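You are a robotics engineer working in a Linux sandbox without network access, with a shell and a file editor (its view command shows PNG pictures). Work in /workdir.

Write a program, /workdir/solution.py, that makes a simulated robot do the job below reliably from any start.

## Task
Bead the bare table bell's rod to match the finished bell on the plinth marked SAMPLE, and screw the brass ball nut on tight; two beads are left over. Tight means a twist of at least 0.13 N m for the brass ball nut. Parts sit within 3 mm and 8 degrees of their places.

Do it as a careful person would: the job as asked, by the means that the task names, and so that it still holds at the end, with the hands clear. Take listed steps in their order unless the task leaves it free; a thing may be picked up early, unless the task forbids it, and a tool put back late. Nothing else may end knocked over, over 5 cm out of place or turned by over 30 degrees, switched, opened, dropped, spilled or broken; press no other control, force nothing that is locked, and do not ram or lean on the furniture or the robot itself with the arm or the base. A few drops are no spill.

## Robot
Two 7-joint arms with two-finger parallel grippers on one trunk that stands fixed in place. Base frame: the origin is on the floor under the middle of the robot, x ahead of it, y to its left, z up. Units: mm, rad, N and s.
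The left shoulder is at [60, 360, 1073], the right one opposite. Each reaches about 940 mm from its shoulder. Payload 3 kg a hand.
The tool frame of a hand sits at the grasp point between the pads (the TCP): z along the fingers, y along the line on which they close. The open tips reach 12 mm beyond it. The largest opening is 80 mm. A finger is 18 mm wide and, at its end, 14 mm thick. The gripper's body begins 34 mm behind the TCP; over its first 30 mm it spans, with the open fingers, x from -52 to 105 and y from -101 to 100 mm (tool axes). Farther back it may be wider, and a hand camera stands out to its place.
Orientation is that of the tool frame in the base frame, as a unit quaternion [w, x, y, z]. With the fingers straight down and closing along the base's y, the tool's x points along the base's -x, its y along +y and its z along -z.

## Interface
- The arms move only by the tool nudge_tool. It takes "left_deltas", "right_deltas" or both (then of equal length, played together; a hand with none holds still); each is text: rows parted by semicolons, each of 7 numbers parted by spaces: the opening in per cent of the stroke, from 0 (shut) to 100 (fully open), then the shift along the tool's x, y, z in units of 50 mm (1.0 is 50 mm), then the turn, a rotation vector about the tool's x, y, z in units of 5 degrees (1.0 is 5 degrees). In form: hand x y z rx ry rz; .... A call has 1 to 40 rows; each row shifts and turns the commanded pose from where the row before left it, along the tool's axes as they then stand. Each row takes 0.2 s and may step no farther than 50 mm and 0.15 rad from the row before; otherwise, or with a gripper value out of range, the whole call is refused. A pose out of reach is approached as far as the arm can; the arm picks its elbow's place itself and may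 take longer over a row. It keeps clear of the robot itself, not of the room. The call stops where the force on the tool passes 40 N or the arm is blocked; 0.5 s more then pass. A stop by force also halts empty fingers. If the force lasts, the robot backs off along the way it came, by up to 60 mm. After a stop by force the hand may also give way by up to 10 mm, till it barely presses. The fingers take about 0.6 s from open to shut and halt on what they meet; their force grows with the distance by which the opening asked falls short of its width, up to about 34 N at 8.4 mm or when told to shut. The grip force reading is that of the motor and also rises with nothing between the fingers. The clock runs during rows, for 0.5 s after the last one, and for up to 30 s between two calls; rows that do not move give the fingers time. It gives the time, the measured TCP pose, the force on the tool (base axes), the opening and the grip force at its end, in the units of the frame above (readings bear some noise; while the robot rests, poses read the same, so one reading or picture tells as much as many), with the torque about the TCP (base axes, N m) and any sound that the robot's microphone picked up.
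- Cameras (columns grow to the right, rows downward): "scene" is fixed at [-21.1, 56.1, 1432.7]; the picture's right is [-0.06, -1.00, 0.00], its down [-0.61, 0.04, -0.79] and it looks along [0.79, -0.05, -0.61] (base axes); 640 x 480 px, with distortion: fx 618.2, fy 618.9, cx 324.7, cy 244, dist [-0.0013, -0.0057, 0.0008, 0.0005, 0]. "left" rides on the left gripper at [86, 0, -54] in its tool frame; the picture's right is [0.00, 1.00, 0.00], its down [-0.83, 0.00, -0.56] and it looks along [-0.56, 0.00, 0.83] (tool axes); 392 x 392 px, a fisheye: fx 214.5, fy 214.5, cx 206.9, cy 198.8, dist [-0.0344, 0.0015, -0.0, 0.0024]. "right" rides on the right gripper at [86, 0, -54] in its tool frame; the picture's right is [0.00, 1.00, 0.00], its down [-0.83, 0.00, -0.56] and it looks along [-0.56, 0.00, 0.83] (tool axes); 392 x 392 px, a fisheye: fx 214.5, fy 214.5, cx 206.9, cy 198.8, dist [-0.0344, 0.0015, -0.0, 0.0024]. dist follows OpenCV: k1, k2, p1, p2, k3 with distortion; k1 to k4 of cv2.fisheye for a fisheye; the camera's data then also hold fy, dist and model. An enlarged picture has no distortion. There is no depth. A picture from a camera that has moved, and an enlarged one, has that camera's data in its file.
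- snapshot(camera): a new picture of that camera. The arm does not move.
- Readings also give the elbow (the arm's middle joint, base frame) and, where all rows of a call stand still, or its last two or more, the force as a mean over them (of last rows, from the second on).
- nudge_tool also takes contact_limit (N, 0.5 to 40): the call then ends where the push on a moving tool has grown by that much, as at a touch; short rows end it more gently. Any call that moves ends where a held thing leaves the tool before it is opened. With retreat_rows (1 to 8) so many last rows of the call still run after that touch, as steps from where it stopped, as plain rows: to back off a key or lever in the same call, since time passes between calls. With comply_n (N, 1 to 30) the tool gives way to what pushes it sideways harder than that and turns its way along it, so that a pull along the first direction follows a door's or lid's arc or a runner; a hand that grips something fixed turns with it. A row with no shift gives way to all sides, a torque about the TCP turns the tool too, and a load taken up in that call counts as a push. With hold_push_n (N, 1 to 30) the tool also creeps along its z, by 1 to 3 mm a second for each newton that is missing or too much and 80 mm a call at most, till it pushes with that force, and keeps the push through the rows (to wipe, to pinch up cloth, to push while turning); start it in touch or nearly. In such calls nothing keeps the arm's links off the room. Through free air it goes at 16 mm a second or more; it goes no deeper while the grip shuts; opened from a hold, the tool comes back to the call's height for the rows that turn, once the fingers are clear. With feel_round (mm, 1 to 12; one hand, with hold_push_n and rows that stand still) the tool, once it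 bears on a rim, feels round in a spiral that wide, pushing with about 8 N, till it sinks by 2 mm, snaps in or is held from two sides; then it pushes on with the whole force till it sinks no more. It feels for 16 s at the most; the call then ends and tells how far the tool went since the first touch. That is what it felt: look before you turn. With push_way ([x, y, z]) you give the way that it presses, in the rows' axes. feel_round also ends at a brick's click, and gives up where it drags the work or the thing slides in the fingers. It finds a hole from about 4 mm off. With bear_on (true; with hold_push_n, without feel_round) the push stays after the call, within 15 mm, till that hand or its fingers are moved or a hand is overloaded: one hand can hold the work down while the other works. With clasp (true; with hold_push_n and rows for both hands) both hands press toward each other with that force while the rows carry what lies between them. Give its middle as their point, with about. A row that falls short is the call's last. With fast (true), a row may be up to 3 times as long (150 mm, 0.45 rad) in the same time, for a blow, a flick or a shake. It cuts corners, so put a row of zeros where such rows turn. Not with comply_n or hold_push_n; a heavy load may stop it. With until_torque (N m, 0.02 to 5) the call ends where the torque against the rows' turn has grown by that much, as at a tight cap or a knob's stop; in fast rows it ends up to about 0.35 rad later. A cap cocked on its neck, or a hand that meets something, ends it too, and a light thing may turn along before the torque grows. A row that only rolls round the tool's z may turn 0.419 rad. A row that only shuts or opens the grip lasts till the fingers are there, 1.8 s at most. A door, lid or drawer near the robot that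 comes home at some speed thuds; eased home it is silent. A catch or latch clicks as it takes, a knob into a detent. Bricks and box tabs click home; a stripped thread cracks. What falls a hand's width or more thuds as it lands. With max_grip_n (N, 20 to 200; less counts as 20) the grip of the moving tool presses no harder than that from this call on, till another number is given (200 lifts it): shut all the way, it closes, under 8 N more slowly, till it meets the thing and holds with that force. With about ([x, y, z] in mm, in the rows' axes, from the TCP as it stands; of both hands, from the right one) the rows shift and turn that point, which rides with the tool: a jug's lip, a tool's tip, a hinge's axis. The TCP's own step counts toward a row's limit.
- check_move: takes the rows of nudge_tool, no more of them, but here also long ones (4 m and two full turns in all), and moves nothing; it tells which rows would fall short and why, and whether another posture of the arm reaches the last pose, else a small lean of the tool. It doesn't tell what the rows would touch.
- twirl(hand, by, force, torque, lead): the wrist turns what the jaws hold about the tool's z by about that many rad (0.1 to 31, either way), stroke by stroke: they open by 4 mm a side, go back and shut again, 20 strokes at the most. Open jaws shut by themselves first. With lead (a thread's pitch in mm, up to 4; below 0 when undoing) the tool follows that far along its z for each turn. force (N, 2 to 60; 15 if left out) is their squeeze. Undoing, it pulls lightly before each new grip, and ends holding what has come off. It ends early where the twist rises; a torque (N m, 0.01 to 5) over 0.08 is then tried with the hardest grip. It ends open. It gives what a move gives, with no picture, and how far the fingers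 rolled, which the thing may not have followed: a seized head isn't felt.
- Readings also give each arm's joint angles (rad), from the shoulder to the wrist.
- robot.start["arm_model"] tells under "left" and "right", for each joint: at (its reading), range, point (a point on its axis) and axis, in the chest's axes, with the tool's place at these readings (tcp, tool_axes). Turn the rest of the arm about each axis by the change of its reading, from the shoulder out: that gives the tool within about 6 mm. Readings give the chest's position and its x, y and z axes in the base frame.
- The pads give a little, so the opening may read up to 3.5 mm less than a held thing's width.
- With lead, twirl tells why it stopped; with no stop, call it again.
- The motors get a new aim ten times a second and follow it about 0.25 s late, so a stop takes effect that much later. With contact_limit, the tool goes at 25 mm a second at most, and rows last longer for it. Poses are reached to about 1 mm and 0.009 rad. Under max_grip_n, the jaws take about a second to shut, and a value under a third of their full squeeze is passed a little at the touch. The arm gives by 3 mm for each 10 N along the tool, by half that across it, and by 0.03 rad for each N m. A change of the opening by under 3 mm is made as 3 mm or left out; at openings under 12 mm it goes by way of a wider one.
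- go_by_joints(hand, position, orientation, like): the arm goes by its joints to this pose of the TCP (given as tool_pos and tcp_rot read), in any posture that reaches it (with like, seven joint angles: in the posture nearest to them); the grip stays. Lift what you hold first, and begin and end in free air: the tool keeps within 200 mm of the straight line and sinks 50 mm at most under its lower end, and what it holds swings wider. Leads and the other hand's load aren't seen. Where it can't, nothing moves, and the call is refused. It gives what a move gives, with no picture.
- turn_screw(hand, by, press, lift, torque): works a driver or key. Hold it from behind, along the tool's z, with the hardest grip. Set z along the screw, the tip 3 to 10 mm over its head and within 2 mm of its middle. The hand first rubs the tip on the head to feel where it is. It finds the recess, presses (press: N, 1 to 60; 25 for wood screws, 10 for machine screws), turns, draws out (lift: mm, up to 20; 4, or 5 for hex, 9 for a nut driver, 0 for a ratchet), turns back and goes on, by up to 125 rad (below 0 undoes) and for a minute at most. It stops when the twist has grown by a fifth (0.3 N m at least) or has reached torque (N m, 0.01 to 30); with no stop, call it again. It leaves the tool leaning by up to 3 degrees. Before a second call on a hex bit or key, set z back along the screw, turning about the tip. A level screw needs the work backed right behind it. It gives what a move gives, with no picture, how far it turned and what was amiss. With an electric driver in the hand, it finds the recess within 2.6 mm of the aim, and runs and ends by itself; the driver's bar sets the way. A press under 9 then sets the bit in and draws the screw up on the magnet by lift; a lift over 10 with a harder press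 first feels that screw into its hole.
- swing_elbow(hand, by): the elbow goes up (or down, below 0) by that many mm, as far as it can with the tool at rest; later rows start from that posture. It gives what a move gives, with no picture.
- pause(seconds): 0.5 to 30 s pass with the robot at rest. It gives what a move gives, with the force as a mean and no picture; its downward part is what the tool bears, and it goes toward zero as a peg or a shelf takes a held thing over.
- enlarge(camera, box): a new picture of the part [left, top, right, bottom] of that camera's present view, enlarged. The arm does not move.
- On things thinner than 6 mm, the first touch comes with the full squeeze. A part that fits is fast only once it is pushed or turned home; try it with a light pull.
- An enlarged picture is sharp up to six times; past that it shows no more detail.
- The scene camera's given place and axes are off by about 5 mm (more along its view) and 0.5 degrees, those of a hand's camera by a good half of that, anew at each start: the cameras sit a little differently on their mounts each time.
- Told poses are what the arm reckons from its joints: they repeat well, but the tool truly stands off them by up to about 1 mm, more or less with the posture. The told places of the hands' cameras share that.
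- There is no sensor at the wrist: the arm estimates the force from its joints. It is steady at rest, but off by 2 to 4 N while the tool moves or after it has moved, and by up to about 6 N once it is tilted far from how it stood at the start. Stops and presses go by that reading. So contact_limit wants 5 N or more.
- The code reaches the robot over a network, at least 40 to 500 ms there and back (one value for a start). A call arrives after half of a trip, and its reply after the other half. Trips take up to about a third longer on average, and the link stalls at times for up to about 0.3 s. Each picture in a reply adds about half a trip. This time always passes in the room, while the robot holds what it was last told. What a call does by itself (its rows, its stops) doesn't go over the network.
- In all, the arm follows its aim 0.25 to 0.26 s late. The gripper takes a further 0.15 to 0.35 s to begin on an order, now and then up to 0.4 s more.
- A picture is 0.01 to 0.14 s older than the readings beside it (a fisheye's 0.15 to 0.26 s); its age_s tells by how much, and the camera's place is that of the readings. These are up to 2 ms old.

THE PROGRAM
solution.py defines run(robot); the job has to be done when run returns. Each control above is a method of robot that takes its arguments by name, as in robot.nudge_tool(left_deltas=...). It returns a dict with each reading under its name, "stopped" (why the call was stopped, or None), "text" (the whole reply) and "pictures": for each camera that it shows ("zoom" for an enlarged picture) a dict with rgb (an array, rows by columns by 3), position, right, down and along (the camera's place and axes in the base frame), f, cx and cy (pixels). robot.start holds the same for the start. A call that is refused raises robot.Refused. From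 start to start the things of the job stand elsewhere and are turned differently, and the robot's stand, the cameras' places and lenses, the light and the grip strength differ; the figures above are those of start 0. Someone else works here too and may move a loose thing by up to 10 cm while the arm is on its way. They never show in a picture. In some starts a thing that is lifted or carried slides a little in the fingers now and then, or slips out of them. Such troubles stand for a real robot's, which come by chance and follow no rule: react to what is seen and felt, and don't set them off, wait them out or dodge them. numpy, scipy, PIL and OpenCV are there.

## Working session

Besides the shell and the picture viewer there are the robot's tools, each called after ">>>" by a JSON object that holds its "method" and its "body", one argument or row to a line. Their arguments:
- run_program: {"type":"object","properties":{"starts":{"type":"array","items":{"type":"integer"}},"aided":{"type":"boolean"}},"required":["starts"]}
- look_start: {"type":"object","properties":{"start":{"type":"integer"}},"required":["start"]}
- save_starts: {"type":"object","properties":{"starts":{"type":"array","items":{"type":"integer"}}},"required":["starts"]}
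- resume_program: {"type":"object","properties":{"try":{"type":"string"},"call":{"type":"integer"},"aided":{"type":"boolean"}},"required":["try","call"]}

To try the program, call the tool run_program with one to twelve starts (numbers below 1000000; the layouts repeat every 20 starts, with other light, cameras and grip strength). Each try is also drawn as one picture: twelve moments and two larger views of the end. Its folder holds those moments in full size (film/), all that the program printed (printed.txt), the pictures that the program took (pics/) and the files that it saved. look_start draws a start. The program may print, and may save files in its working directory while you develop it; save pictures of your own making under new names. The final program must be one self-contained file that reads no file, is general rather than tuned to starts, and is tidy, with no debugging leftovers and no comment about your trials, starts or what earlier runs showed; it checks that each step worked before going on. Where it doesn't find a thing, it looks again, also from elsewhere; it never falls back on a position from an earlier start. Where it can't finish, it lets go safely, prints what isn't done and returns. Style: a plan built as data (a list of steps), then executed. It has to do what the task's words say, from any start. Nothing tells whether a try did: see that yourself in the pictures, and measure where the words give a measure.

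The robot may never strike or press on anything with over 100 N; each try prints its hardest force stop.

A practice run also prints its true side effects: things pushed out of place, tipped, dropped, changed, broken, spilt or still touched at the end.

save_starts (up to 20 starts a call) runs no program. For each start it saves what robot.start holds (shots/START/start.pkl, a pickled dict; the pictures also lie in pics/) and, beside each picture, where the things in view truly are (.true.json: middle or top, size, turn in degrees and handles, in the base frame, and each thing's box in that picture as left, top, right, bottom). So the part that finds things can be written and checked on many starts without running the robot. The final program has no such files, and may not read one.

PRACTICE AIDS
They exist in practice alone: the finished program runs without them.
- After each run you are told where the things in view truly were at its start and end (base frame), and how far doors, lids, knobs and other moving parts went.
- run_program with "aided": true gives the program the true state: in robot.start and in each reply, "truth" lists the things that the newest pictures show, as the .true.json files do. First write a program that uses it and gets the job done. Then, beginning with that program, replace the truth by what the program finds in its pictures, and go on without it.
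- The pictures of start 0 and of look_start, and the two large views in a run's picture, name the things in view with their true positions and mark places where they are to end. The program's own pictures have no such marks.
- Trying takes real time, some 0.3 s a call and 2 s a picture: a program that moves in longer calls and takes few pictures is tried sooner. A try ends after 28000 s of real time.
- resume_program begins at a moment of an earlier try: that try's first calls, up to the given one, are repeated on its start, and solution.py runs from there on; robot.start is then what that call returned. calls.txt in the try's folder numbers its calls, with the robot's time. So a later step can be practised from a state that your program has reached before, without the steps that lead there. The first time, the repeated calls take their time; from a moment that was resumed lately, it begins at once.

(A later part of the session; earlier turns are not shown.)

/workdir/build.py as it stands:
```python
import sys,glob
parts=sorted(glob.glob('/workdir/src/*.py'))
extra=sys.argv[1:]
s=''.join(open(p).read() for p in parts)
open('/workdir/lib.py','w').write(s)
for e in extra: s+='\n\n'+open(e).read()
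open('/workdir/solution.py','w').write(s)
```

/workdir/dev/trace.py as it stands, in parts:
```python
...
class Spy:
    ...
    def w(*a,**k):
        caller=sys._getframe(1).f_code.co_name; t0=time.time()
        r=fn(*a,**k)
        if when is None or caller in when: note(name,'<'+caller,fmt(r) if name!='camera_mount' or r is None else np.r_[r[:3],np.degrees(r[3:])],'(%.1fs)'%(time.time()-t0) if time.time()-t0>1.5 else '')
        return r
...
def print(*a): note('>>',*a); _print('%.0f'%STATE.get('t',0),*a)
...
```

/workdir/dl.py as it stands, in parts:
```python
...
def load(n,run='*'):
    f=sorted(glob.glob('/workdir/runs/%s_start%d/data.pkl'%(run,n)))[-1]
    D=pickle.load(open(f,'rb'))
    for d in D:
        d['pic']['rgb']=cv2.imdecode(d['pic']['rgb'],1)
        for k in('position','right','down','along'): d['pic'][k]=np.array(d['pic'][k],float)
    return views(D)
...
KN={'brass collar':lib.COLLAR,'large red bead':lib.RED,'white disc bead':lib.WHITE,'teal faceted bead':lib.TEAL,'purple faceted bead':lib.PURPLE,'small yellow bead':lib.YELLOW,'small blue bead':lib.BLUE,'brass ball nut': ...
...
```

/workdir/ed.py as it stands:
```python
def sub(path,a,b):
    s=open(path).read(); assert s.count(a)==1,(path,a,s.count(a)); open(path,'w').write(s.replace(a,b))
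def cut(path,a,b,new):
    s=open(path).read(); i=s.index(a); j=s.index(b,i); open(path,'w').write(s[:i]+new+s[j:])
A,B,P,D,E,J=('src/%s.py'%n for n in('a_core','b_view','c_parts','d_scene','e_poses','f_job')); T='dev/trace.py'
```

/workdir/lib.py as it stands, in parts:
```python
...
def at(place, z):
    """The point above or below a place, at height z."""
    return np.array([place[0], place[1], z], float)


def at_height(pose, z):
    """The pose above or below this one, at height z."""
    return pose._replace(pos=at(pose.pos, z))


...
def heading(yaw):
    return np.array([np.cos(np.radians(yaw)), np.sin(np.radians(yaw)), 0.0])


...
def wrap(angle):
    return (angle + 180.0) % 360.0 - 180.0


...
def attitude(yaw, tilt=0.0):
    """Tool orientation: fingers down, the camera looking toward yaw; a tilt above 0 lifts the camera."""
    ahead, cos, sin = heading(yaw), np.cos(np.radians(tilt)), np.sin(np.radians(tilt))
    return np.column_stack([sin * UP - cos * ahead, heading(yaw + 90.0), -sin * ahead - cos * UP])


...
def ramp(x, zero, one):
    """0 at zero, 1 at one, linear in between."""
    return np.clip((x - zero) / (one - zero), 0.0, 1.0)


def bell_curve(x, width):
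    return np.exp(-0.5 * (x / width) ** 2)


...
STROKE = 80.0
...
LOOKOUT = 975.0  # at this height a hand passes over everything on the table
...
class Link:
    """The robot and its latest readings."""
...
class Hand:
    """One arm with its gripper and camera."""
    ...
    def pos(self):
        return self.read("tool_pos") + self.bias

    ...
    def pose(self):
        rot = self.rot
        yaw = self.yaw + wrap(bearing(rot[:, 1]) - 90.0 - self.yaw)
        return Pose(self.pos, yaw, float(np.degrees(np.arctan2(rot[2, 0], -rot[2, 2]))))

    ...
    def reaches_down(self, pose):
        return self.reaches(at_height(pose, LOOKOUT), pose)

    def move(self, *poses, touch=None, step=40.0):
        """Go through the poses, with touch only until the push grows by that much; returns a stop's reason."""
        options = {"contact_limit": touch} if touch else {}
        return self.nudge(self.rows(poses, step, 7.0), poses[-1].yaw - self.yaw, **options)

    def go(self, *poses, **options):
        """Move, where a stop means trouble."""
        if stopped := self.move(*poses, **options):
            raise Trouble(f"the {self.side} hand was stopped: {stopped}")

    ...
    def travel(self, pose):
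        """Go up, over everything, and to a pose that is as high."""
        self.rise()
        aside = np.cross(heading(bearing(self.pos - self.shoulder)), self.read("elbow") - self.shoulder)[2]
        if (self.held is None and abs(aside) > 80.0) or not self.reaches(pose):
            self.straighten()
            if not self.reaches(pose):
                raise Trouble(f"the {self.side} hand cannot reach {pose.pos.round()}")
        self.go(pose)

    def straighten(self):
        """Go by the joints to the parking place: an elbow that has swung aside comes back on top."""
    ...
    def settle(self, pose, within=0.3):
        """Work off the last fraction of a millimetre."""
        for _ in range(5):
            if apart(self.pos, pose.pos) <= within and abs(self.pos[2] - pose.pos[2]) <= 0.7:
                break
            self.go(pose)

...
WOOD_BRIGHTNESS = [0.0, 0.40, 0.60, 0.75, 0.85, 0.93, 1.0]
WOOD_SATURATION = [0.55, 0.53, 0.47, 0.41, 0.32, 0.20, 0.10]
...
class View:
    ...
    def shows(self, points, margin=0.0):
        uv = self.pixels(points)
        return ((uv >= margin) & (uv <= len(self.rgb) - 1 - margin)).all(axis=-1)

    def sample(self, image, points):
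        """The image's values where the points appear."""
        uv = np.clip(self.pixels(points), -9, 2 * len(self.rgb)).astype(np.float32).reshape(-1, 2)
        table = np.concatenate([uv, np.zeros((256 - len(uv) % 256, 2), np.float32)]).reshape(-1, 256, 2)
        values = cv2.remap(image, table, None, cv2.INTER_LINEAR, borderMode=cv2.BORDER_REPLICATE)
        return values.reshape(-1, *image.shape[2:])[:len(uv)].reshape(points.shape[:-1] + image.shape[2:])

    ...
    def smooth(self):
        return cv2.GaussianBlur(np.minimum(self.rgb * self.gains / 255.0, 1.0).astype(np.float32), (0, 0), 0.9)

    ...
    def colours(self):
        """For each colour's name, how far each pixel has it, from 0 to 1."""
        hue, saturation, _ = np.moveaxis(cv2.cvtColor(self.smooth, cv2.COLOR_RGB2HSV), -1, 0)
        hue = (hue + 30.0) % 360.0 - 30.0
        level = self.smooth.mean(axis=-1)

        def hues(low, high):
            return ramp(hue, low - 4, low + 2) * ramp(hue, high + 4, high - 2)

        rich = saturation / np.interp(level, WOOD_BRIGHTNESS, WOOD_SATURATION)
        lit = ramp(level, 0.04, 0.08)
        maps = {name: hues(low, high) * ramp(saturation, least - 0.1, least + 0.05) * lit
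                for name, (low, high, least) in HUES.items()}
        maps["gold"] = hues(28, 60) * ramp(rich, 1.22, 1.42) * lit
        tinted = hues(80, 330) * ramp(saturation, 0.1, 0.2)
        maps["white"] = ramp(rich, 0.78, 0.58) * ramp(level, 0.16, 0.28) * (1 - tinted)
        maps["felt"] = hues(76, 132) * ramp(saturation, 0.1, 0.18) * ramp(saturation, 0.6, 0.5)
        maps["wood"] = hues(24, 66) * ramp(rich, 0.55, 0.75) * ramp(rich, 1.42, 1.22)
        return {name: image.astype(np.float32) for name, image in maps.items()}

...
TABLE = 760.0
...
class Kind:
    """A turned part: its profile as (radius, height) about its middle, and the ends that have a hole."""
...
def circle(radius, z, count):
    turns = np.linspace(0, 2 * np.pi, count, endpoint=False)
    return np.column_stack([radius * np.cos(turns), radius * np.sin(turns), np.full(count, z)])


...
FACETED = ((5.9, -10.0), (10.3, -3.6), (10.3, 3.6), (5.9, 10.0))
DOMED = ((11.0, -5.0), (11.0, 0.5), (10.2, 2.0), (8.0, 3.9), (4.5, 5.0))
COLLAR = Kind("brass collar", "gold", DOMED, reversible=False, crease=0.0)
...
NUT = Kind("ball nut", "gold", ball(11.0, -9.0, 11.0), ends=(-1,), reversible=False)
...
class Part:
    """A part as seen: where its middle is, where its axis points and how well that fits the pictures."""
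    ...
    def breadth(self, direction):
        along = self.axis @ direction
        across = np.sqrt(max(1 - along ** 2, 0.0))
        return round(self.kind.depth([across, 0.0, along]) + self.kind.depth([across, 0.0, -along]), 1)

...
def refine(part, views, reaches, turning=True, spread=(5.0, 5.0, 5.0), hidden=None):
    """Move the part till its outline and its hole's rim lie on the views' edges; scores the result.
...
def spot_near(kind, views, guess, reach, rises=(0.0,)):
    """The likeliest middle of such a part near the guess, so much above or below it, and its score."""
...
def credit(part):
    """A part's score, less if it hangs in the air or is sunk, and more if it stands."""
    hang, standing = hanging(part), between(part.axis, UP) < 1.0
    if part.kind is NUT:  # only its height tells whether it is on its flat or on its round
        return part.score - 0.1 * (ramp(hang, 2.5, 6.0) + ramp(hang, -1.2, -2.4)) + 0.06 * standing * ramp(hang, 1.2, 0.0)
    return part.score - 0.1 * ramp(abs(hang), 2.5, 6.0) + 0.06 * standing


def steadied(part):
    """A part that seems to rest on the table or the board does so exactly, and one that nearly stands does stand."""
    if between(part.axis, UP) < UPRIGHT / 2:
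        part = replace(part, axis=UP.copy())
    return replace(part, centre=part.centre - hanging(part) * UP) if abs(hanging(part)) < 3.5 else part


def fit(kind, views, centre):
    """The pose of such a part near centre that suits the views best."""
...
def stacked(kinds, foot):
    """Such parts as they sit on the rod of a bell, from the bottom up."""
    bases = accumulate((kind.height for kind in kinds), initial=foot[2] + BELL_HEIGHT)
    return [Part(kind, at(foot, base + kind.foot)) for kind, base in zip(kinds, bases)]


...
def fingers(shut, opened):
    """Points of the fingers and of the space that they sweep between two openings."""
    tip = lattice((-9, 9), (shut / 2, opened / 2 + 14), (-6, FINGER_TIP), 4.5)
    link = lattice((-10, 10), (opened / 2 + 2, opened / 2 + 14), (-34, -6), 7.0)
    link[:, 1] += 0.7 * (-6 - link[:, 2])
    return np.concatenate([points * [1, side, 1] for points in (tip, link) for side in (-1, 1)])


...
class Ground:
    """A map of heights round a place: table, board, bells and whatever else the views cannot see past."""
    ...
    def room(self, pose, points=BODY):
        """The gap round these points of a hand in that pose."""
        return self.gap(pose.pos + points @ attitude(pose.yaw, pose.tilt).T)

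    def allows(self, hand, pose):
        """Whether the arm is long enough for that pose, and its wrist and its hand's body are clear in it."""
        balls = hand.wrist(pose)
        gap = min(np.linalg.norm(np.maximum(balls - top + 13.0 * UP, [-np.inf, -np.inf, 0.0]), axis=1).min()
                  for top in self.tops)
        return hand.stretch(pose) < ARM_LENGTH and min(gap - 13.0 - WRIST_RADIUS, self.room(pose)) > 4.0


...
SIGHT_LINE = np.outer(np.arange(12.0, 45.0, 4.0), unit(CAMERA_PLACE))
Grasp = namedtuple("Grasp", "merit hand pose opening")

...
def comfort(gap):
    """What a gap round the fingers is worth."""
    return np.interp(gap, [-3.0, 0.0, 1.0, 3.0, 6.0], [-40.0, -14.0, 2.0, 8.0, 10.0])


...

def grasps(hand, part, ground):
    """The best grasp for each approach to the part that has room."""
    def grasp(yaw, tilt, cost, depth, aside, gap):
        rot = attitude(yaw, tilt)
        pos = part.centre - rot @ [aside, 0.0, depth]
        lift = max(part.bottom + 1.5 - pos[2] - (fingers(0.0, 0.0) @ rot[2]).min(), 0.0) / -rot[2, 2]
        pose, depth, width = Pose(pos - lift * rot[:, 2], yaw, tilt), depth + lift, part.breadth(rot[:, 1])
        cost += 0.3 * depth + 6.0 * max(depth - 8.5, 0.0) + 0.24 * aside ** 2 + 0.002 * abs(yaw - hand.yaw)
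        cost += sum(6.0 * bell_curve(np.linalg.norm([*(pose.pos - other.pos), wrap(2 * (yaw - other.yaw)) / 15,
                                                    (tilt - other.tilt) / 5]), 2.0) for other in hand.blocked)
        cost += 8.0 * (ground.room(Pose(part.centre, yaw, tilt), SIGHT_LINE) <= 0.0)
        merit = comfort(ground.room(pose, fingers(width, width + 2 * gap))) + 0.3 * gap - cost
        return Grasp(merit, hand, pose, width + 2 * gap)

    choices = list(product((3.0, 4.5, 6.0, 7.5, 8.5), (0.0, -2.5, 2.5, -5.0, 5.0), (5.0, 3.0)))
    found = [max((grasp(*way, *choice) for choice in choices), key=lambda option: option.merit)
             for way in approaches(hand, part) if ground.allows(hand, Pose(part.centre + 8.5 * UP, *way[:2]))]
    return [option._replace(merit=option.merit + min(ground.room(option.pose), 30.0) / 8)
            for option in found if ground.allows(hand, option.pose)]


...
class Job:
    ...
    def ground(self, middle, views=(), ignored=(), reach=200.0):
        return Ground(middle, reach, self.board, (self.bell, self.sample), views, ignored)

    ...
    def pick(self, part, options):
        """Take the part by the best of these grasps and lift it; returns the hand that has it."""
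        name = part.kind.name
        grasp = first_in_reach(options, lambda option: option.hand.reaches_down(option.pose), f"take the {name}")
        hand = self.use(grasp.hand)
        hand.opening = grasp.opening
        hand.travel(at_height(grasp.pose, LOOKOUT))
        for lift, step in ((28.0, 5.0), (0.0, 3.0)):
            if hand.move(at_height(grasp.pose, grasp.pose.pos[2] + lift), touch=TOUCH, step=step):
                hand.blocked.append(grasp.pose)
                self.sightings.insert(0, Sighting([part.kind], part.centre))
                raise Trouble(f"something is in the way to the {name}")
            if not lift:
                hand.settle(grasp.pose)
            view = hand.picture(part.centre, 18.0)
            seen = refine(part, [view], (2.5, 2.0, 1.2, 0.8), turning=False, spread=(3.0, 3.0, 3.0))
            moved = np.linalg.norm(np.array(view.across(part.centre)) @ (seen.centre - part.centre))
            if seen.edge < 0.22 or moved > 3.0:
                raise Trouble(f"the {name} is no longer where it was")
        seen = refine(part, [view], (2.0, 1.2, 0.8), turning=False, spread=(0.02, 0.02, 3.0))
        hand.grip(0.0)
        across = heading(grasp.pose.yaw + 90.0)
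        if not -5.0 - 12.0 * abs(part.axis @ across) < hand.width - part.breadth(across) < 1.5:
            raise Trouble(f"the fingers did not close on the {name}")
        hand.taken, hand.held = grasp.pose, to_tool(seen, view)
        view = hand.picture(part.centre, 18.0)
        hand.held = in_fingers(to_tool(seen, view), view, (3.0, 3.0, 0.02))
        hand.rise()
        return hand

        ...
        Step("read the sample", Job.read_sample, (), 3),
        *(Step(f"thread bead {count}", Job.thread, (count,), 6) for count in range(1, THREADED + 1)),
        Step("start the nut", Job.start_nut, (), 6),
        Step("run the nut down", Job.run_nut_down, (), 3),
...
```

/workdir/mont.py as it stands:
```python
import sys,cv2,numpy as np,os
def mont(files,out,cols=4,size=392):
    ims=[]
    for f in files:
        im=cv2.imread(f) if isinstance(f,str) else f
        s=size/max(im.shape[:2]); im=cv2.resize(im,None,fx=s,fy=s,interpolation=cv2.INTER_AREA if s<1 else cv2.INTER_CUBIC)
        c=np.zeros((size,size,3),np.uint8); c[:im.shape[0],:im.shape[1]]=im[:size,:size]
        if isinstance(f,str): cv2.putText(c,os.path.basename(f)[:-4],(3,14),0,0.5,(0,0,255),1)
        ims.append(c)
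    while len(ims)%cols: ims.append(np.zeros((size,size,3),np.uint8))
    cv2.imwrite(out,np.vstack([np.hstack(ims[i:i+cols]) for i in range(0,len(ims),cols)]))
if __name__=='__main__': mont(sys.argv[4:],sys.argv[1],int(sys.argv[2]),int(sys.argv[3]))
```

View /workdir/v/m.png

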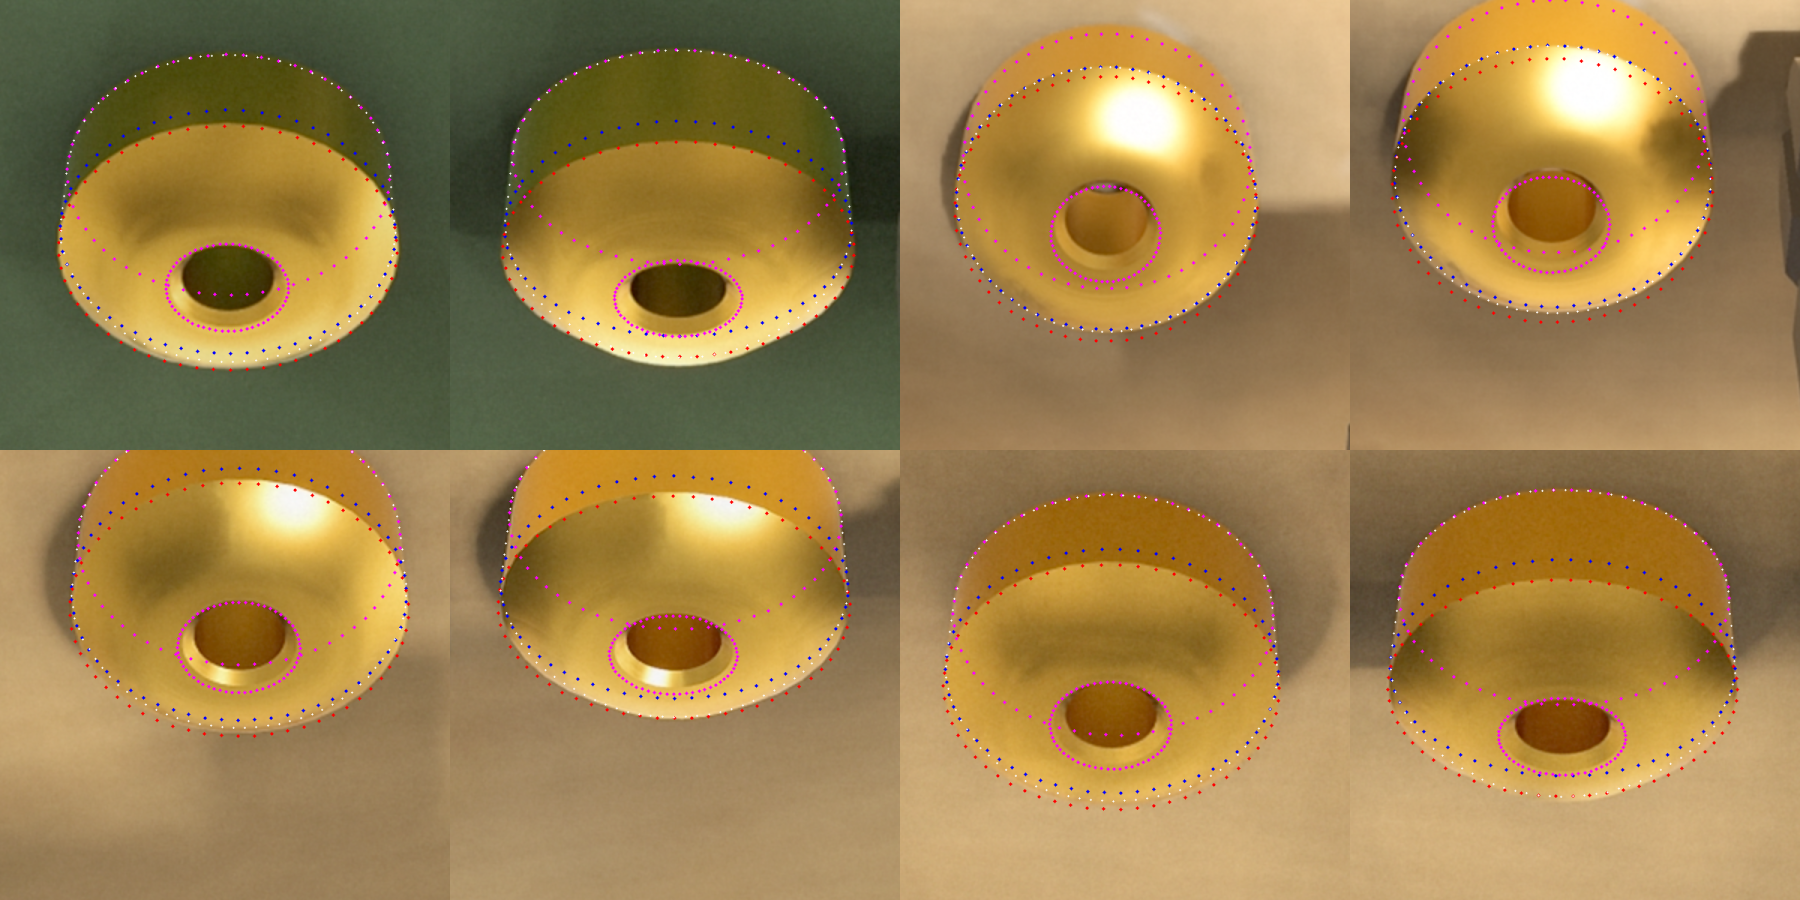

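```bash
cd /workdir; cat > t_x.py <<'E'
from dl import *
from lib import *
np.set_printoptions(precision=2,suppress=True,linewidth=200)
L=[]
for run,sts in(('037',(62,72,61,63,96)),('035',(30,35,37,38,39))):
  for st in sts:
    D=load(st,run)
    for i in [i for i,d in enumerate(D) if d['tag']=='pick'][:2]:
        T=[t for t in D[i]['truth'] if t['name']=='brass collar']
        if T and T[0]['tilt']<3: L.append((D[i]['v'],np.array(T[0]['centre'],float)))
for cz,mid,top in product((1.3,1.7,2.0),((8.0,3.9),(8.5,4.0),(8.0,4.3)),(4.5,5.5)):
    K=Kind('c','gold',((11.,-5.),(11.,cz),mid,(top,5.)),reversible=False,crease=0.)
    P=[refine(Part(K,c),[v],(2,1.2,.8,.6),False,(3,3,.02)) for v,c in L]
    print(cz,mid,top,'%.3f %.3f'%(np.mean([p.edge for p in P]),np.mean([p.hole for p in P])))
P=[refine(Part(COLLAR,c),[v],(2,1.2,.8,.6),False,(3,3,.02)) for v,c in L]; print(np.mean([p.edge for p in P]),np.mean([p.hole for p in P]),len(L))
E
python3 t_x.py
```

```text
1.3 (8.0, 3.9) 4.5 0.786 0.253
1.3 (8.0, 3.9) 5.5 0.786 0.253
1.3 (8.5, 4.0) 4.5 0.812 0.252
1.3 (8.5, 4.0) 5.5 0.812 0.252
1.3 (8.0, 4.3) 4.5 0.806 0.254
1.3 (8.0, 4.3) 5.5 0.806 0.254
1.7 (8.0, 3.9) 4.5 0.858 0.257
1.7 (8.0, 3.9) 5.5 0.858 0.257
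1.7 (8.5, 4.0) 4.5 0.867 0.257
1.7 (8.5, 4.0) 5.5 0.867 0.257
1.7 (8.0, 4.3) 4.5 0.869 0.258
1.7 (8.0, 4.3) 5.5 0.869 0.258
2.0 (8.0, 3.9) 4.5 0.866 0.254
2.0 (8.0, 3.9) 5.5 0.866 0.254
2.0 (8.5, 4.0) 4.5 0.880 0.254
2.0 (8.5, 4.0) 5.5 0.880 0.254
2.0 (8.0, 4.3) 4.5 0.880 0.254
2.0 (8.0, 4.3) 5.5 0.880 0.254
0.7145531329570114 0.2503671933309455 20
```

```bash
cd /workdir; python3 - <<'E'
from ed import *
sub(P,"DOMED = ((11.0, -5.0), (11.0, 0.5), (10.2, 2.0), (8.0, 3.9), (4.5, 5.0))","DOMED = ((11.0, -5.0), (11.0, 1.9), (8.3, 4.1), (4.5, 5.0))")
sub(P,'''    if part.kind is NUT:  # only its height tells whether it is on its flat or on its round
        return part.score - 0.1 * (ramp(hang, 2.5, 6.0) + ramp(hang, -1.2, -2.4)) + 0.06 * standing * ramp(hang, 1.2, 0.0)
    return part.score - 0.1 * ramp(abs(hang), 2.5, 6.0) + 0.06 * standing
''','''    sunk = ramp(hang, -2.5, -6.0)
    if part.kind is NUT:  # only its height tells whether it is on its flat or on its round
        sunk, standing = ramp(hang, -1.2, -2.4), standing * ramp(hang, 1.2, 0.0)
    return part.score - 0.1 * (sunk + ramp(hang, 2.5, 6.0)) + 0.06 * standing
''')
sub(E,'Grasp = namedtuple("Grasp", "merit hand pose opening")','Grasp = namedtuple("Grasp", "merit hand pose opening entry")  # the fingers come down to entry and close at pose')
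sub(E,"return Grasp(merit, hand, pose, width + 2 * gap)","return Grasp(merit, hand, pose, width + 2 * gap, pose)")
sub(E,'''    return [option._replace(merit=option.merit + min(ground.room(option.pose), 30.0) / 8)
            for option in found if ground.allows(hand, option.pose)]
''','''    found += filter(None, [wedged(option, part, ground) for option in found])
    return [option._replace(merit=option.merit + min(ground.room(option.pose), 30.0) / 8)
            for option in found if ground.allows(hand, option.pose) and ground.allows(hand, option.entry)]
''')
sub(E,'''def grasps(hand''','''def wedged(grasp, part, ground):
    """For a gap a little too narrow for a finger: the grasp begun wide open, where the gap is wider; or None."""
    rot = attitude(grasp.pose.yaw, grasp.pose.tilt)
    width = part.breadth(rot[:, 1])
    tight = ground.room(grasp.pose, fingers(width, grasp.opening))
    if grasp.pose.tilt or tight > 0.0 or ground.room(grasp.pose, fingers(width, STROKE) * [0.5, 1.0, 1.0]) <= 0.0:
        return None
    entries = [grasp.pose._replace(pos=grasp.pose.pos + rot @ [x, y, 0.0])
               for y, x in product((0.0, -18.0, 18.0), (0.0, -2.0, 2.0, -4.0, 4.0))]
    gains = [comfort(ground.room(entry, fingers(STROKE, STROKE))) - 10.0 - comfort(tight) / 2 for entry in entries]
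    return Grasp(grasp.merit + max(gains), grasp.hand, grasp.pose, STROKE, entries[np.argmax(gains)])


def grasps(hand''')
sub(A,'''                break
            self.go(pose)
''','''                break
            self.go(pose, step=3.0)
''')
sub(A,'"""Work off the last fraction of a millimetre."""','"""Creep to a pose close by, to a fraction of a millimetre."""')
sub(J,"lambda option: option.hand.reaches_down(option.pose)","lambda option: option.hand.reaches_down(option.entry)")
sub(J,"hand.travel(at_height(grasp.pose, LOOKOUT))","hand.travel(at_height(grasp.entry, LOOKOUT))")
sub(J,"if hand.move(at_height(grasp.pose, grasp.pose.pos[2] + lift)","if hand.move(at_height(grasp.entry, grasp.entry.pos[2] + lift)")
sub(J,"Job.thread, (count,), 6)","Job.thread, (count,), 8)")
sub(J,"Job.start_nut, (), 6)","Job.start_nut, (), 8)")
E
python3 build.py dev/trace.py; cat > t_x.py <<'E'
from dl import *
from lib import *
from mont import mont
import time
np.set_printoptions(precision=2,suppress=True,linewidth=200)
class R:
    start={'pictures':{'left':None,'right':None}}
link=Link(R); H=[Hand(link,s) for s in('right','left')]
board=cv2.boxPoints(((587,122),(165,165),-94)); bells=(np.array([619.,-58,760]),np.array([561.,-178,786]))
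ims=[]
def ex(D,i):
    wide=[D[i+k]['v'] for k in(1,3,5)]; close=[D[i+k]['v'] for k in(0,2,4)]
    c,s=spot_near(NUT,close,np.array([732,85,769.]),18.,range(0,25,3)); p=steadied(fit(NUT,close,c)); t=time.time()
    G=Ground(p.centre,200.,board,bells,wide,[p]); O=sorted(grasps(H[0],p,G)+grasps(H[1],p,G),key=lambda o:-o.merit)
    print(i,'%.1fs'%(time.time()-t),p.centre,p.axis,[ '%s y%.0f t%.0f o%.0f m%.0f'%(o.hand.side[0],o.pose.yaw,o.pose.tilt,o.opening,o.merit) for o in O[:7]])
    h=np.clip((G.heights[120:281,120:281]-755)*8,0,255).astype(np.uint8); im=cv2.cvtColor(cv2.resize(h,(483,483),interpolation=cv2.INTER_NEAREST),cv2.COLOR_GRAY2BGR)
    o=O[0]; w=p.breadth(heading(o.pose.yaw+90))
    for pose,F,col in((o.pose,fingers(w,o.opening),(0,0,255)),(o.entry,fingers(o.opening,o.opening),(0,200,0))):
      pts=pose.pos+F@attitude(o.pose.yaw,o.pose.tilt).T
      for q in pts[pts[:,2]<785]: cv2.circle(im,(int((q[1]-p.centre[1]+80.5)*3),int((q[0]-p.centre[0]+80.5)*3)),1,col,-1)
    cv2.circle(im,(241,241),33,(0,255,255),1); ims.append(im)
D=load(63,'037')
for i in (141,148,162,169,176): ex(D,i)
D=load(43,'031')
for i in (168,175): ex(D,i)
D=load(23,'028'); ex(D,36)
mont(ims,'v/m.png',4,404)
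E
python3 t_x.py
```

```text
141 1.8s [732.06  84.16 769.  ] [0. 0. 1.] ['l y-90 t0 o80 m-24', 'l y-90 t0 o32 m-34', 'l y-60 t0 o32 m-35', 'l y-75 t0 o28 m-36', 'l y-82 t0 o32 m-37', 'l y-97 t0 o28 m-37', 'l y-105 t0 o28 m-39']
148 1.5s [732.04  84.33 769.  ] [0. 0. 1.] ['l y-90 t0 o80 m-23', 'l y-97 t0 o80 m-26', 'l y83 t0 o80 m-28', 'l y-67 t0 o32 m-29', 'l y-90 t0 o32 m-33', 'l y-82 t0 o28 m-35', 'l y-60 t0 o28 m-35']
162 1.5s [731.93  84.32 769.  ] [0. 0. 1.] ['l y-90 t0 o80 m-23', 'l y-97 t0 o80 m-26', 'l y83 t0 o80 m-28', 'l y-67 t0 o28 m-29', 'l y-90 t0 o32 m-33', 'l y-82 t0 o32 m-34', 'l y-97 t0 o28 m-35']
169 1.7s [731.9   84.25 769.  ] [0. 0. 1.] ['l y-90 t0 o80 m-20', 'l y-97 t0 o80 m-23', 'l y83 t0 o80 m-25', 'l y-90 t0 o32 m-27', 'l y-67 t0 o28 m-29', 'l y-82 t0 o32 m-30', 'l y-97 t0 o32 m-32']
176 1.7s [731.95  84.25 769.  ] [0. 0. 1.] ['l y83 t0 o32 m-1', 'l y75 t0 o32 m-2', 'l y-90 t0 o32 m-6', 'l y-97 t0 o32 m-7', 'l y-105 t0 o32 m-9', 'l y-82 t0 o28 m-11', 'l y83 t15 o32 m-17']
168 1.5s [731.57  84.82 769.  ] [0. 0. 1.] ['l y-90 t0 o80 m-26', 'l y-67 t0 o28 m-33', 'l y-75 t0 o28 m-37', 'l y-60 t0 o32 m-37', 'l y-90 t0 o32 m-37', 'l y-82 t0 o32 m-38', 'l y-97 t0 o28 m-39']
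175 1.5s [731.38  84.83 769.  ] [0. 0. 1.] ['l y-90 t0 o80 m-29', 'l y-67 t0 o28 m-29', 'l y-82 t0 o32 m-33', 'l y-90 t0 o32 m-35', 'l y-97 t0 o28 m-35', 'l y-60 t0 o28 m-35', 'l y-75 t0 o28 m-36']
36 1.7s [731.9   84.91 769.  ] [0. 0. 1.] ['l y38 t0 o28 m-8', 'l y-142 t0 o28 m-16', 'l y-90 t0 o80 m-21', 'l y60 t0 o28 m-22', 'l y68 t0 o28 m-23', 'l y83 t0 o32 m-24', 'l y53 t0 o32 m-24']
```

View /workdir/v/m.png

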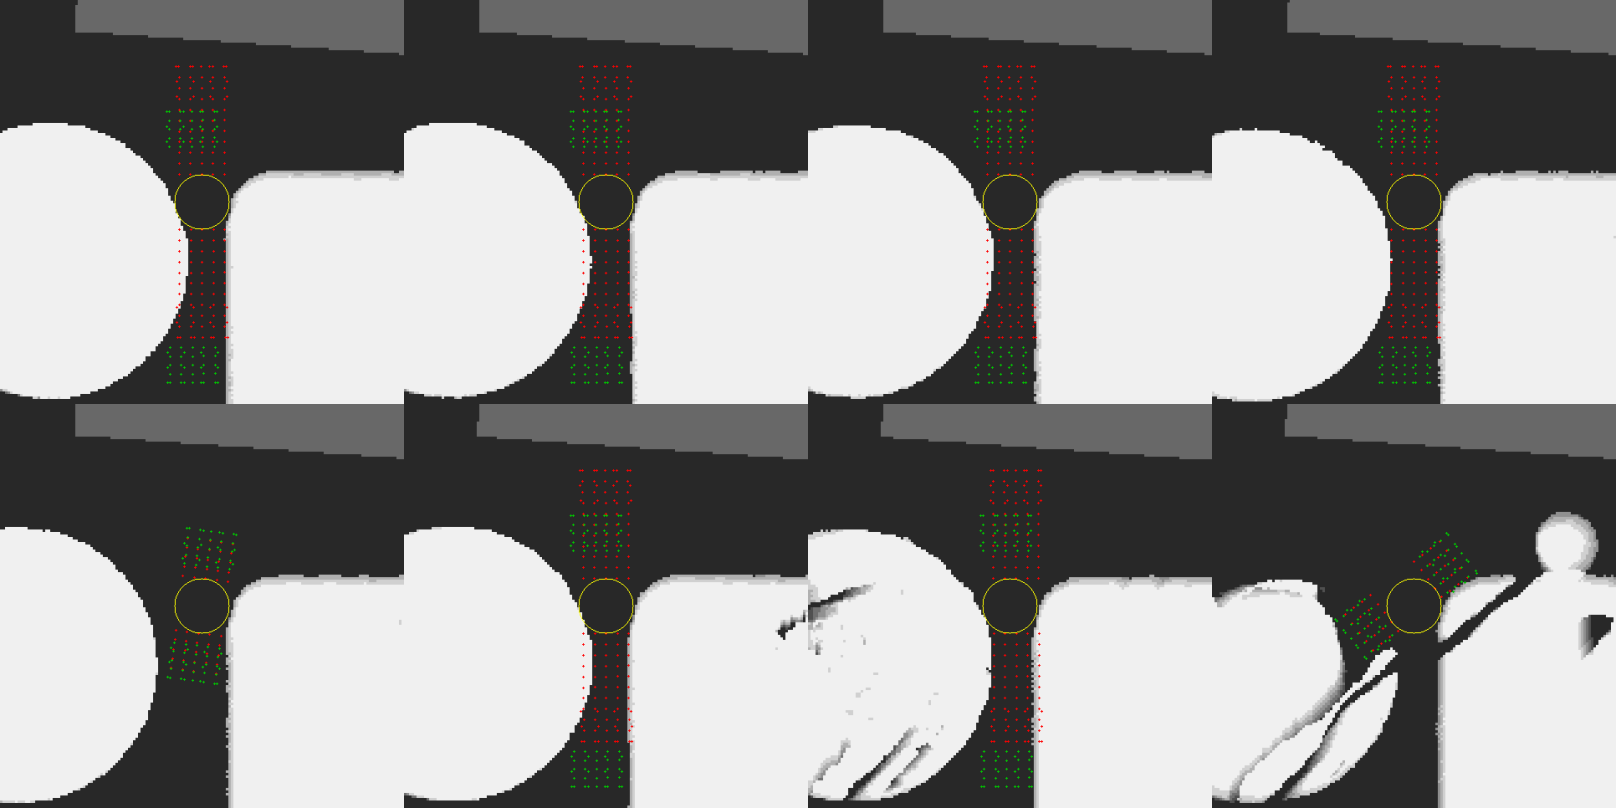

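```bash
cd /workdir; cat > t_x.py <<'E'
from dl import *
from lib import *
from mont import mont
np.set_printoptions(precision=2,suppress=True,linewidth=200)
D=load(23,'028'); ims=[]
for i in (37,39,41):
    v=D[i]['v']; print(v.gains); ims.append((255*v.smooth[...,::-1]).astype(np.uint8))
for i in (37,39,41):
    v=D[i]['v']; ims.append(cv2.cvtColor((255*np.clip(v.colours['wood']+v.colours['felt'],0,1)).astype(np.uint8),cv2.COLOR_GRAY2BGR))
mont(ims,'v/m.png',3,392)
E
python3 t_x.py
```

```text
[1. 1. 1.]
[1.07 1.02 1.  ]
[1.07 1.02 1.  ]
```

View /workdir/v/m.png

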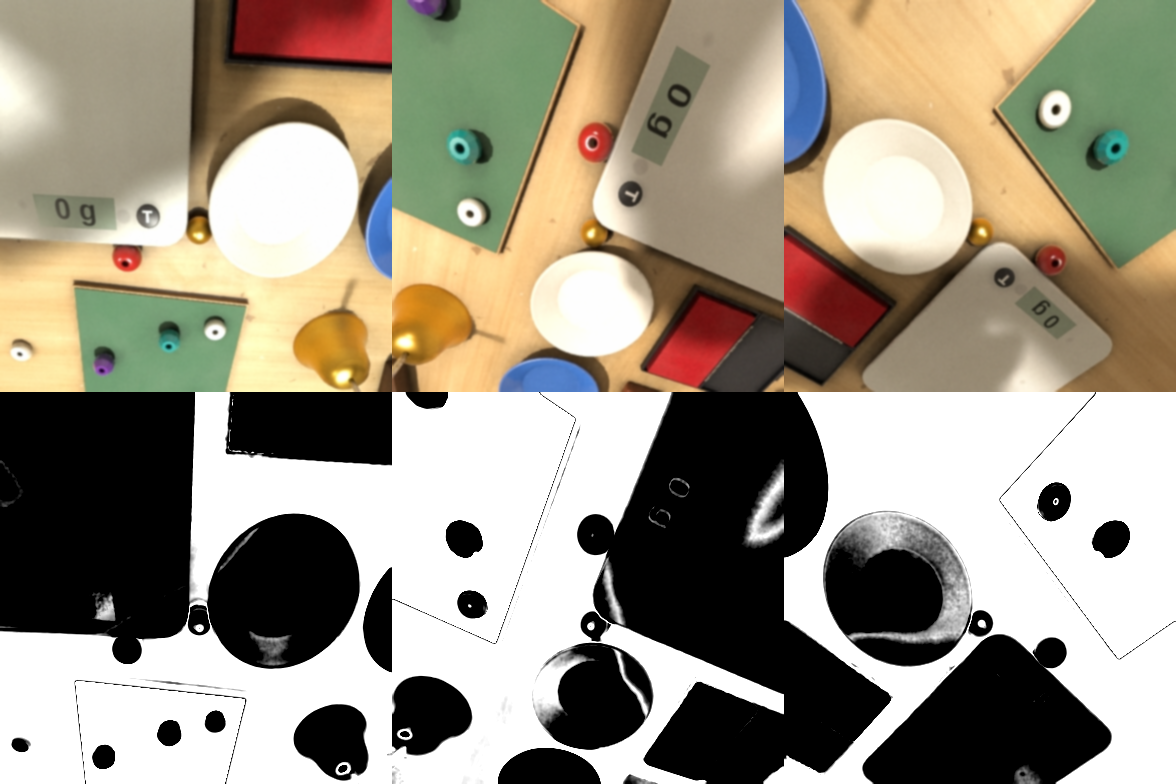

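```bash
cd /workdir; cat > t_x.py <<'E'
from dl import *
from lib import *
np.set_printoptions(precision=2,suppress=True,linewidth=200)
W=[];Dh=[]
def feat(v,pts):
    pts=pts[v.shows(pts,3)]
    if not len(pts): return np.zeros((0,2))
    c=v.sample(v.smooth,pts); level=c.mean(1); sat=1-c.min(1)/c.max(1)
    return np.c_[level,sat/np.interp(level,WOOD_BRIGHTNESS,WOOD_SATURATION)]
for f in sorted(glob.glob('runs/0[23]*_start*/data.pkl')):
    run=f.split('/')[1][:3]; st=int(f.split('start')[1].split('/')[0])
    if run not in('024','028','031','035','037'): continue
    D=load(st,run); w=[];dd=[]
    for d in [d for d in D if d['tag']=='look_at'][1:60:2]:
        v=d['v']; T=d['truth'] or []
        if st%20 in (0,4,6,7,8,9,10,15,16,17,18,19):
          for t in T:
            if t['name'] in KN and t['centre'][2]<771.5: w.append(feat(v,at(t['centre'],760)+circle(22,0,40)))
        for t in T:
            if t['name']=='trinket dish':
                x=feat(v,at(t['centre'],780)+circle(44,0,40)); dd.append(x)
        for a in('smooth',): v.__dict__.pop(a,None)
    W+=w; Dh+=dd
W=np.concatenate(W); Dh=np.concatenate(Dh)
for lo,hi in((.3,.6),(.6,.75),(.75,.82),(.82,.87),(.87,.91),(.91,.95),(.95,1.01)):
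    a,b=(X[(X[:,0]>=lo)&(X[:,0]<hi),1] for X in(W,Dh)); b=b[b<1]
    print(lo,hi,'wood',len(a),np.percentile(a,[2,5,10,25,50]) if len(a) else '','dish',len(b),np.percentile(b,[50,75,90,98]) if len(b) else '')
E
python3 t_x.py
```

```text
0.3 0.6 wood 12929 [0.54 0.84 0.92 0.97 1.  ] dish 3588 [0.5  0.54 0.77 0.95]
0.6 0.75 wood 8761 [0.83 0.87 0.9  0.94 0.98] dish 2984 [0.48 0.5  0.52 0.56]
0.75 0.82 wood 3091 [0.82 0.85 0.9  0.98 1.04] dish 758 [0.45 0.51 0.56 0.61]
0.82 0.87 wood 1398 [0.81 0.92 0.96 1.01 1.05] dish 558 [0.44 0.5  0.58 0.64]
0.87 0.91 wood 515 [0.88 0.95 0.97 1.   1.04] dish 481 [0.43 0.51 0.62 0.72]
0.91 0.95 wood 178 [0.87 0.9  0.93 0.96 1.  ] dish 570 [0.5  0.7  0.77 0.8 ]
0.95 1.01 wood 20 [0.68 0.68 0.72 0.78 0.8 ] dish 1197 [0.27 0.51 0.64 0.72]
```

```bash
cd /workdir; python3 - <<'E'
from ed import *
sub(B,'''        maps["wood"] = hues(24, 66) * ramp(rich, 0.55, 0.75) * ramp(rich, 1.42, 1.22)
''','''        cream = np.interp(level, [0.7, 0.85, 0.94, 0.97], [0.55, 0.68, 0.7, 0.57])
        maps["wood"] = hues(24, 66) * ramp(rich, cream, cream + 0.2) * ramp(rich, 1.42, 1.22)
''')
sub(E,'''        cost += sum(6.0 * bell_curve(np.linalg.norm([*(pose.pos - other.pos), wrap(2 * (yaw - other.yaw)) / 15,
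                                                    (tilt - other.tilt) / 5]), 2.0) for other in hand.blocked)
''','''        cost += sum(12.0 * bell_curve(np.linalg.norm([*(pose.pos - other.pos), wrap(2 * (yaw - other.yaw)) / 15,
                                                     (tilt - other.tilt) / 5]), 2.0) for other in hand.blocked)
''')
E
python3 build.py dev/trace.py; cat > t_x.py <<'E'
from dl import *
from lib import *
np.set_printoptions(precision=2,suppress=True,linewidth=200)
class R:
    start={'pictures':{'left':None,'right':None}}
link=Link(R); H=[Hand(link,s) for s in('right','left')]
board=cv2.boxPoints(((587,122),(165,165),-94)); bells=(np.array([619.,-58,760]),np.array([561.,-178,786]))
def ex(D,i):
    wide=[D[i+k]['v'] for k in(1,3,5)]; close=[D[i+k]['v'] for k in(0,2,4)]
    c,s=spot_near(NUT,close,np.array([732,85,769.]),18.,range(0,25,3)); p=steadied(fit(NUT,close,c))
    G=Ground(p.centre,200.,board,bells,wide,[p]); O=sorted(grasps(H[0],p,G)+grasps(H[1],p,G),key=lambda o:-o.merit)
    print(i,p.centre,p.axis,[ '%s y%.0f t%.0f o%.0f m%.0f'%(o.hand.side[0],o.pose.yaw,o.pose.tilt,o.opening,o.merit) for o in O[:5]])
D=load(43,'031')
for i in (168,175): ex(D,i)
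D=load(23,'028')
for i in(36,56,76,102): ex(D,i)
E
python3 t_x.py; python3 t_f2.py col;  N=3 python3 t_f3.py col; sed -i '/^D=load(38/,$d' t_neg.py; python3 t_neg.py; cat dev/resume_nut.py; awk '$2>995 && $2<1003' runs/037_start63/calls.txt
```

```text
168 [731.57  84.82 769.  ] [0. 0. 1.] ['l y-90 t0 o80 m-26', 'l y-67 t0 o28 m-33', 'l y-75 t0 o28 m-37', 'l y-60 t0 o32 m-37', 'l y-90 t0 o32 m-37']
175 [731.38  84.83 769.  ] [0. 0. 1.] ['l y-90 t0 o80 m-29', 'l y-67 t0 o28 m-29', 'l y-82 t0 o32 m-33', 'l y-90 t0 o32 m-35', 'l y-97 t0 o28 m-35']
36 [731.9   84.91 769.  ] [0. 0. 1.] ['l y-90 t0 o80 m-23', 'l y-97 t0 o80 m-26', 'l y83 t0 o80 m-28', 'l y-67 t0 o28 m-29', 'l y-90 t0 o32 m-33']
56 [731.84  84.95 769.  ] [0. 0. 1.] ['l y-90 t0 o80 m-23', 'l y-67 t0 o28 m-30', 'l y-90 t0 o32 m-33', 'l y-82 t0 o32 m-34', 'l y-75 t0 o28 m-35']
76 [731.95  85.09 769.  ] [0. 0. 1.] ['l y-90 t0 o80 m-24', 'l y-97 t0 o80 m-26', 'l y83 t0 o80 m-28', 'l y-67 t0 o28 m-30', 'l y-90 t0 o32 m-34']
102 [731.92  85.03 769.  ] [0. 0. 1.] ['l y-90 t0 o80 m-23', 'l y-97 t0 o80 m-26', 'l y83 t0 o80 m-28', 'l y-67 t0 o32 m-30', 'l y-90 t0 o32 m-33']
col standing 124 wrong 0 margin pct [0.12 0.2  0.22 0.26] kind margin [0.23 0.36 0.58] dz 0.0 sd 0.6 xy 1.0
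   034_77#213r    tilt  0 m0.12 stand e0.92 h0.20 hang-0.5 | bad lean177 e0.92 h0.19 hang-3.7
   035_37#24r     tilt  0 m0.15 stand e0.94 h0.21 hang0.3 | bad lean178 e0.90 h0.18 hang-2.9
   034_77#184r    tilt  0 m0.15 stand e0.93 h0.22 hang-0.3 | bad lean178 e0.92 h0.17 hang-3.4
col tilted 4 wrong 0 margin pct [0.21 0.24 0.27 0.33] kind margin [0.37 0.38 0.42] dz -0.4 sd 0.4 xy 0.9
   028_33#63r     tilt 30 m0.21 stand e0.52 h-0.02 hang2.3 | bad lean151 e0.87 h0.08 hang-1.0
   028_33#30r     tilt 30 m0.29 stand e0.50 h-0.04 hang1.5 | bad lean151 e0.88 h0.02 hang-0.8
   037_73#24r     tilt 30 m0.37 stand e0.50 h-0.05 hang1.1 | bad lean152 e0.81 h-0.03 hang-1.7
pos 0 edge 0.47 0.55 colour 0.75 0.92 dz -0.3 1.1 hole 0.06 0.21
neg 1 edge 0.23 0.29 colour 0.0 0.0 dz -8.0 -5.9 hole -0.24 -0.09
pos 1 edge 0.67 0.76 colour 0.91 0.92 dz -0.8 0.6 hole 0.13 0.23
neg 2 edge 0.13 0.32 colour 0.0 0.06 dz -5.0 1.2 hole -0.41 0.01
pos 2 edge 0.73 0.84 colour 0.9 0.95 dz -0.5 0.5 hole 0.04 0.18
neg 3 edge 0.07 0.13 colour 0.0 0.0 dz -3.2 -0.2 hole -0.26 -0.06
pos 3 edge 0.53 0.68 colour 0.6 0.86 dz -0.8 0.5 hole 0.01 0.24
neg 4 edge 0.06 0.28 colour 0.02 0.15 dz -7.4 3.4 hole -0.37 -0.07
pos 4 edge 0.77 0.88 colour 0.91 0.97 dz -0.4 0.8 hole -0.04 0.26
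neg 5 edge 0.1 0.2 colour 0.0 0.08 dz -2.4 1.2 hole -0.05 0.05
pos 5 edge 0.83 0.89 colour 0.68 0.76 dz -0.0 1.0 hole -0.26 -0.08
neg 6 edge 0.09 0.14 colour 0.04 0.17 dz -0.7 4.1 hole 0.0 0.0
pos 6 edge 0.84 0.91 colour 0.96 1.0 dz -0.6 0.5 hole 0.0 0.0
# practice probe: go on from a moment where all beads are on
def _run(robot):
    pics={s:robot.snapshot(camera=s)['pictures'][s] for s in ('left','right')}
    robot.start=dict(robot.start,pictures=pics)
    job, errors = Job(robot), (Trouble, robot.Refused)
    job.right.grip(STROKE); job.right.rise(); job.right.straighten()
    job.offered=THREADED
    undone = list(dropwhile(lambda step: carry_out(job, step, errors), PLAN[:4]+PLAN[10:]))
    carry_out(job, Step("take the hands away", Job.park, (), 3), errors)
    print("Not done: " + "; ".join(step.name for step in undone) if undone else "The bell is beaded and its nut is tight.")
552 999.0 s nudge_tool
553 1000.8 s pause
554 1001.4 s enlarge
555 1002.1 s check_move
```

```bash
cd /workdir; cat > t_x.py <<'E'
from dl import *
from lib import *
np.set_printoptions(precision=2,suppress=True,linewidth=200)
for st in(36,54,55,57,58):
    D=load(st,'036'); I=[k for k,d in enumerate(D) if d['tag']=='on_rod']
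    for n in (0,2):
        vs=[D[I[n]]['v'],D[I[n+1]]['v']]; b=[t for t in D[I[n]]['truth'] if t['name']=='bare table bell'][0]['centre']
        p=stacked((COLLAR,),at(b,TABLE))[0]; s=refine(p,vs,(3.,2.,1.2,.8),False,(3,3,3)); print(st,'%.2f %.2f %.1f'%(s.edge,s.hole,s.centre[2]-p.centre[2]),end=' | ')
E
python3 t_x.py; python3 t_f2.py yel; N=2 python3 t_f3.py yel; python3 build.py dev/trace.py dev/resume_nut.py
```

```text
36 0.14 -0.12 4.4 | 36 0.15 -0.08 5.0 | 54 0.14 -0.06 5.0 | 54 0.13 -0.03 5.3 | 55 0.11 -0.07 4.3 | 55 0.11 -0.03 4.0 | 57 0.15 -0.07 5.2 | 57 0.14 -0.10 2.1 | 58 0.16 -0.13 6.1 | 58 0.17 -0.15 6.1 | yel standing 109 wrong 0 margin pct [0.15 0.23 0.26 0.35] kind margin [0.4  0.47 0.6 ] dz 0.4 sd 0.6 xy 0.9
   024_9#120r     tilt  0 m0.15 stand e0.87 h0.17 hang0.4 | bad lean20 e0.90 h0.08 hang-1.3
   034_75#502r    tilt  0 m0.15 stand e0.80 h0.21 hang-0.5 | bad lean20 e0.83 h0.08 hang-2.3
yel tilted 12 wrong 0 margin pct [0.23 0.26 0.27 0.3 ] kind margin [0.57 0.58 0.68] dz -1.1 sd 1.1 xy 0.8
   037_73#399r    tilt 61 m0.23 stand e0.81 h-0.12 hang1.6 | bad lean0 e0.81 h-0.12 hang1.6
   028_33#24r     tilt 61 m0.25 stand e0.82 h-0.13 hang1.8 | bad lean0 e0.82 h-0.13 hang1.8
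```

>>> {"method": "resume_program", "body": {
  "try": "037_start63",
  "call": 554,
  "aided": true
}}

```text
start 63: the program ran to its end; ended at 2430 s after 694 calls; force stops 0; side effects: none; picture: runs/038_start63/film.png
truly, at the start (base frame, mm): bare table bell middle [618.0, -58.0, 835.0], turned -80.0 degrees; brass collar middle [492.0, -73.0, 765.0], turned 139.0 degrees; large red bead middle [708.0, 145.0, 772.0], turned -16.0 degrees; white disc bead middle [593.0, 266.0, 765.0], turned -86.0 degrees; teal faceted bead middle [625.0, 109.0, 778.0], turned -159.0 degrees; white disc bead middle [637.0, 65.0, 773.0], turned -94.0 degrees; small yellow bead middle [493.0, -13.0, 767.0], turned 28.0 degrees; brass ball nut middle [732.0, 85.0, 770.0], turned -53.0 degrees; finished sample bell middle [561.0, -178.0, 868.0], turned -79.0 degrees; purple faceted bead middle [591.0, 176.0, 778.0], turned -94.0 degrees; green bead board middle [587.0, 122.0, 764.0], turned -94.0 degrees; small blue bead middle [530.0, 72.0, 775.0], turned -94.0 degrees; sample plinth middle [561.0, -178.0, 773.0], turned -79.0 degrees; kitchen scale tare button middle [744.0, 125.0, 779.0], slid to -0.0 (shut 0.0, open 2.0); kitchen scale middle [830.0, 180.0, 769.0], turned -90.0 degrees; trinket dish middle [755.0, 25.0, 772.0], turned -90.0 degrees
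truly, at the end (base frame, mm): bare table bell middle [622.0, -58.0, 835.0], turned -91.0 degrees; brass collar middle [622.0, -58.0, 821.0], turned 41.0 degrees; large red bead middle [622.0, -58.0, 837.0], turned 23.0 degrees; white disc bead middle [622.0, -57.0, 883.0], turned -10.0 degrees; teal faceted bead middle [622.0, -57.0, 868.0], turned -77.0 degrees; white disc bead middle [622.0, -57.0, 853.0], turned -84.0 degrees; small yellow bead middle [622.0, -58.0, 895.0], turned 108.0 degrees; brass ball nut middle [622.0, -58.0, 913.0], turned 116.0 degrees; finished sample bell middle [561.0, -178.0, 868.0], turned -79.0 degrees
truly, parts that move: kitchen scale tare button slides from 0 (shut) to 2 (open) mm: -0 at the start, -0 to -0 on the way, -0 at the end
1018 place the left camera: the left camera does not show the pads
1131 The sample has, from the bottom: brass collar, red bead, white disc, teal bead, white disc, yellow bead
1844 start the nut: the ball nut will not stand up
2430 The bell is beaded and its nut is tight.
```

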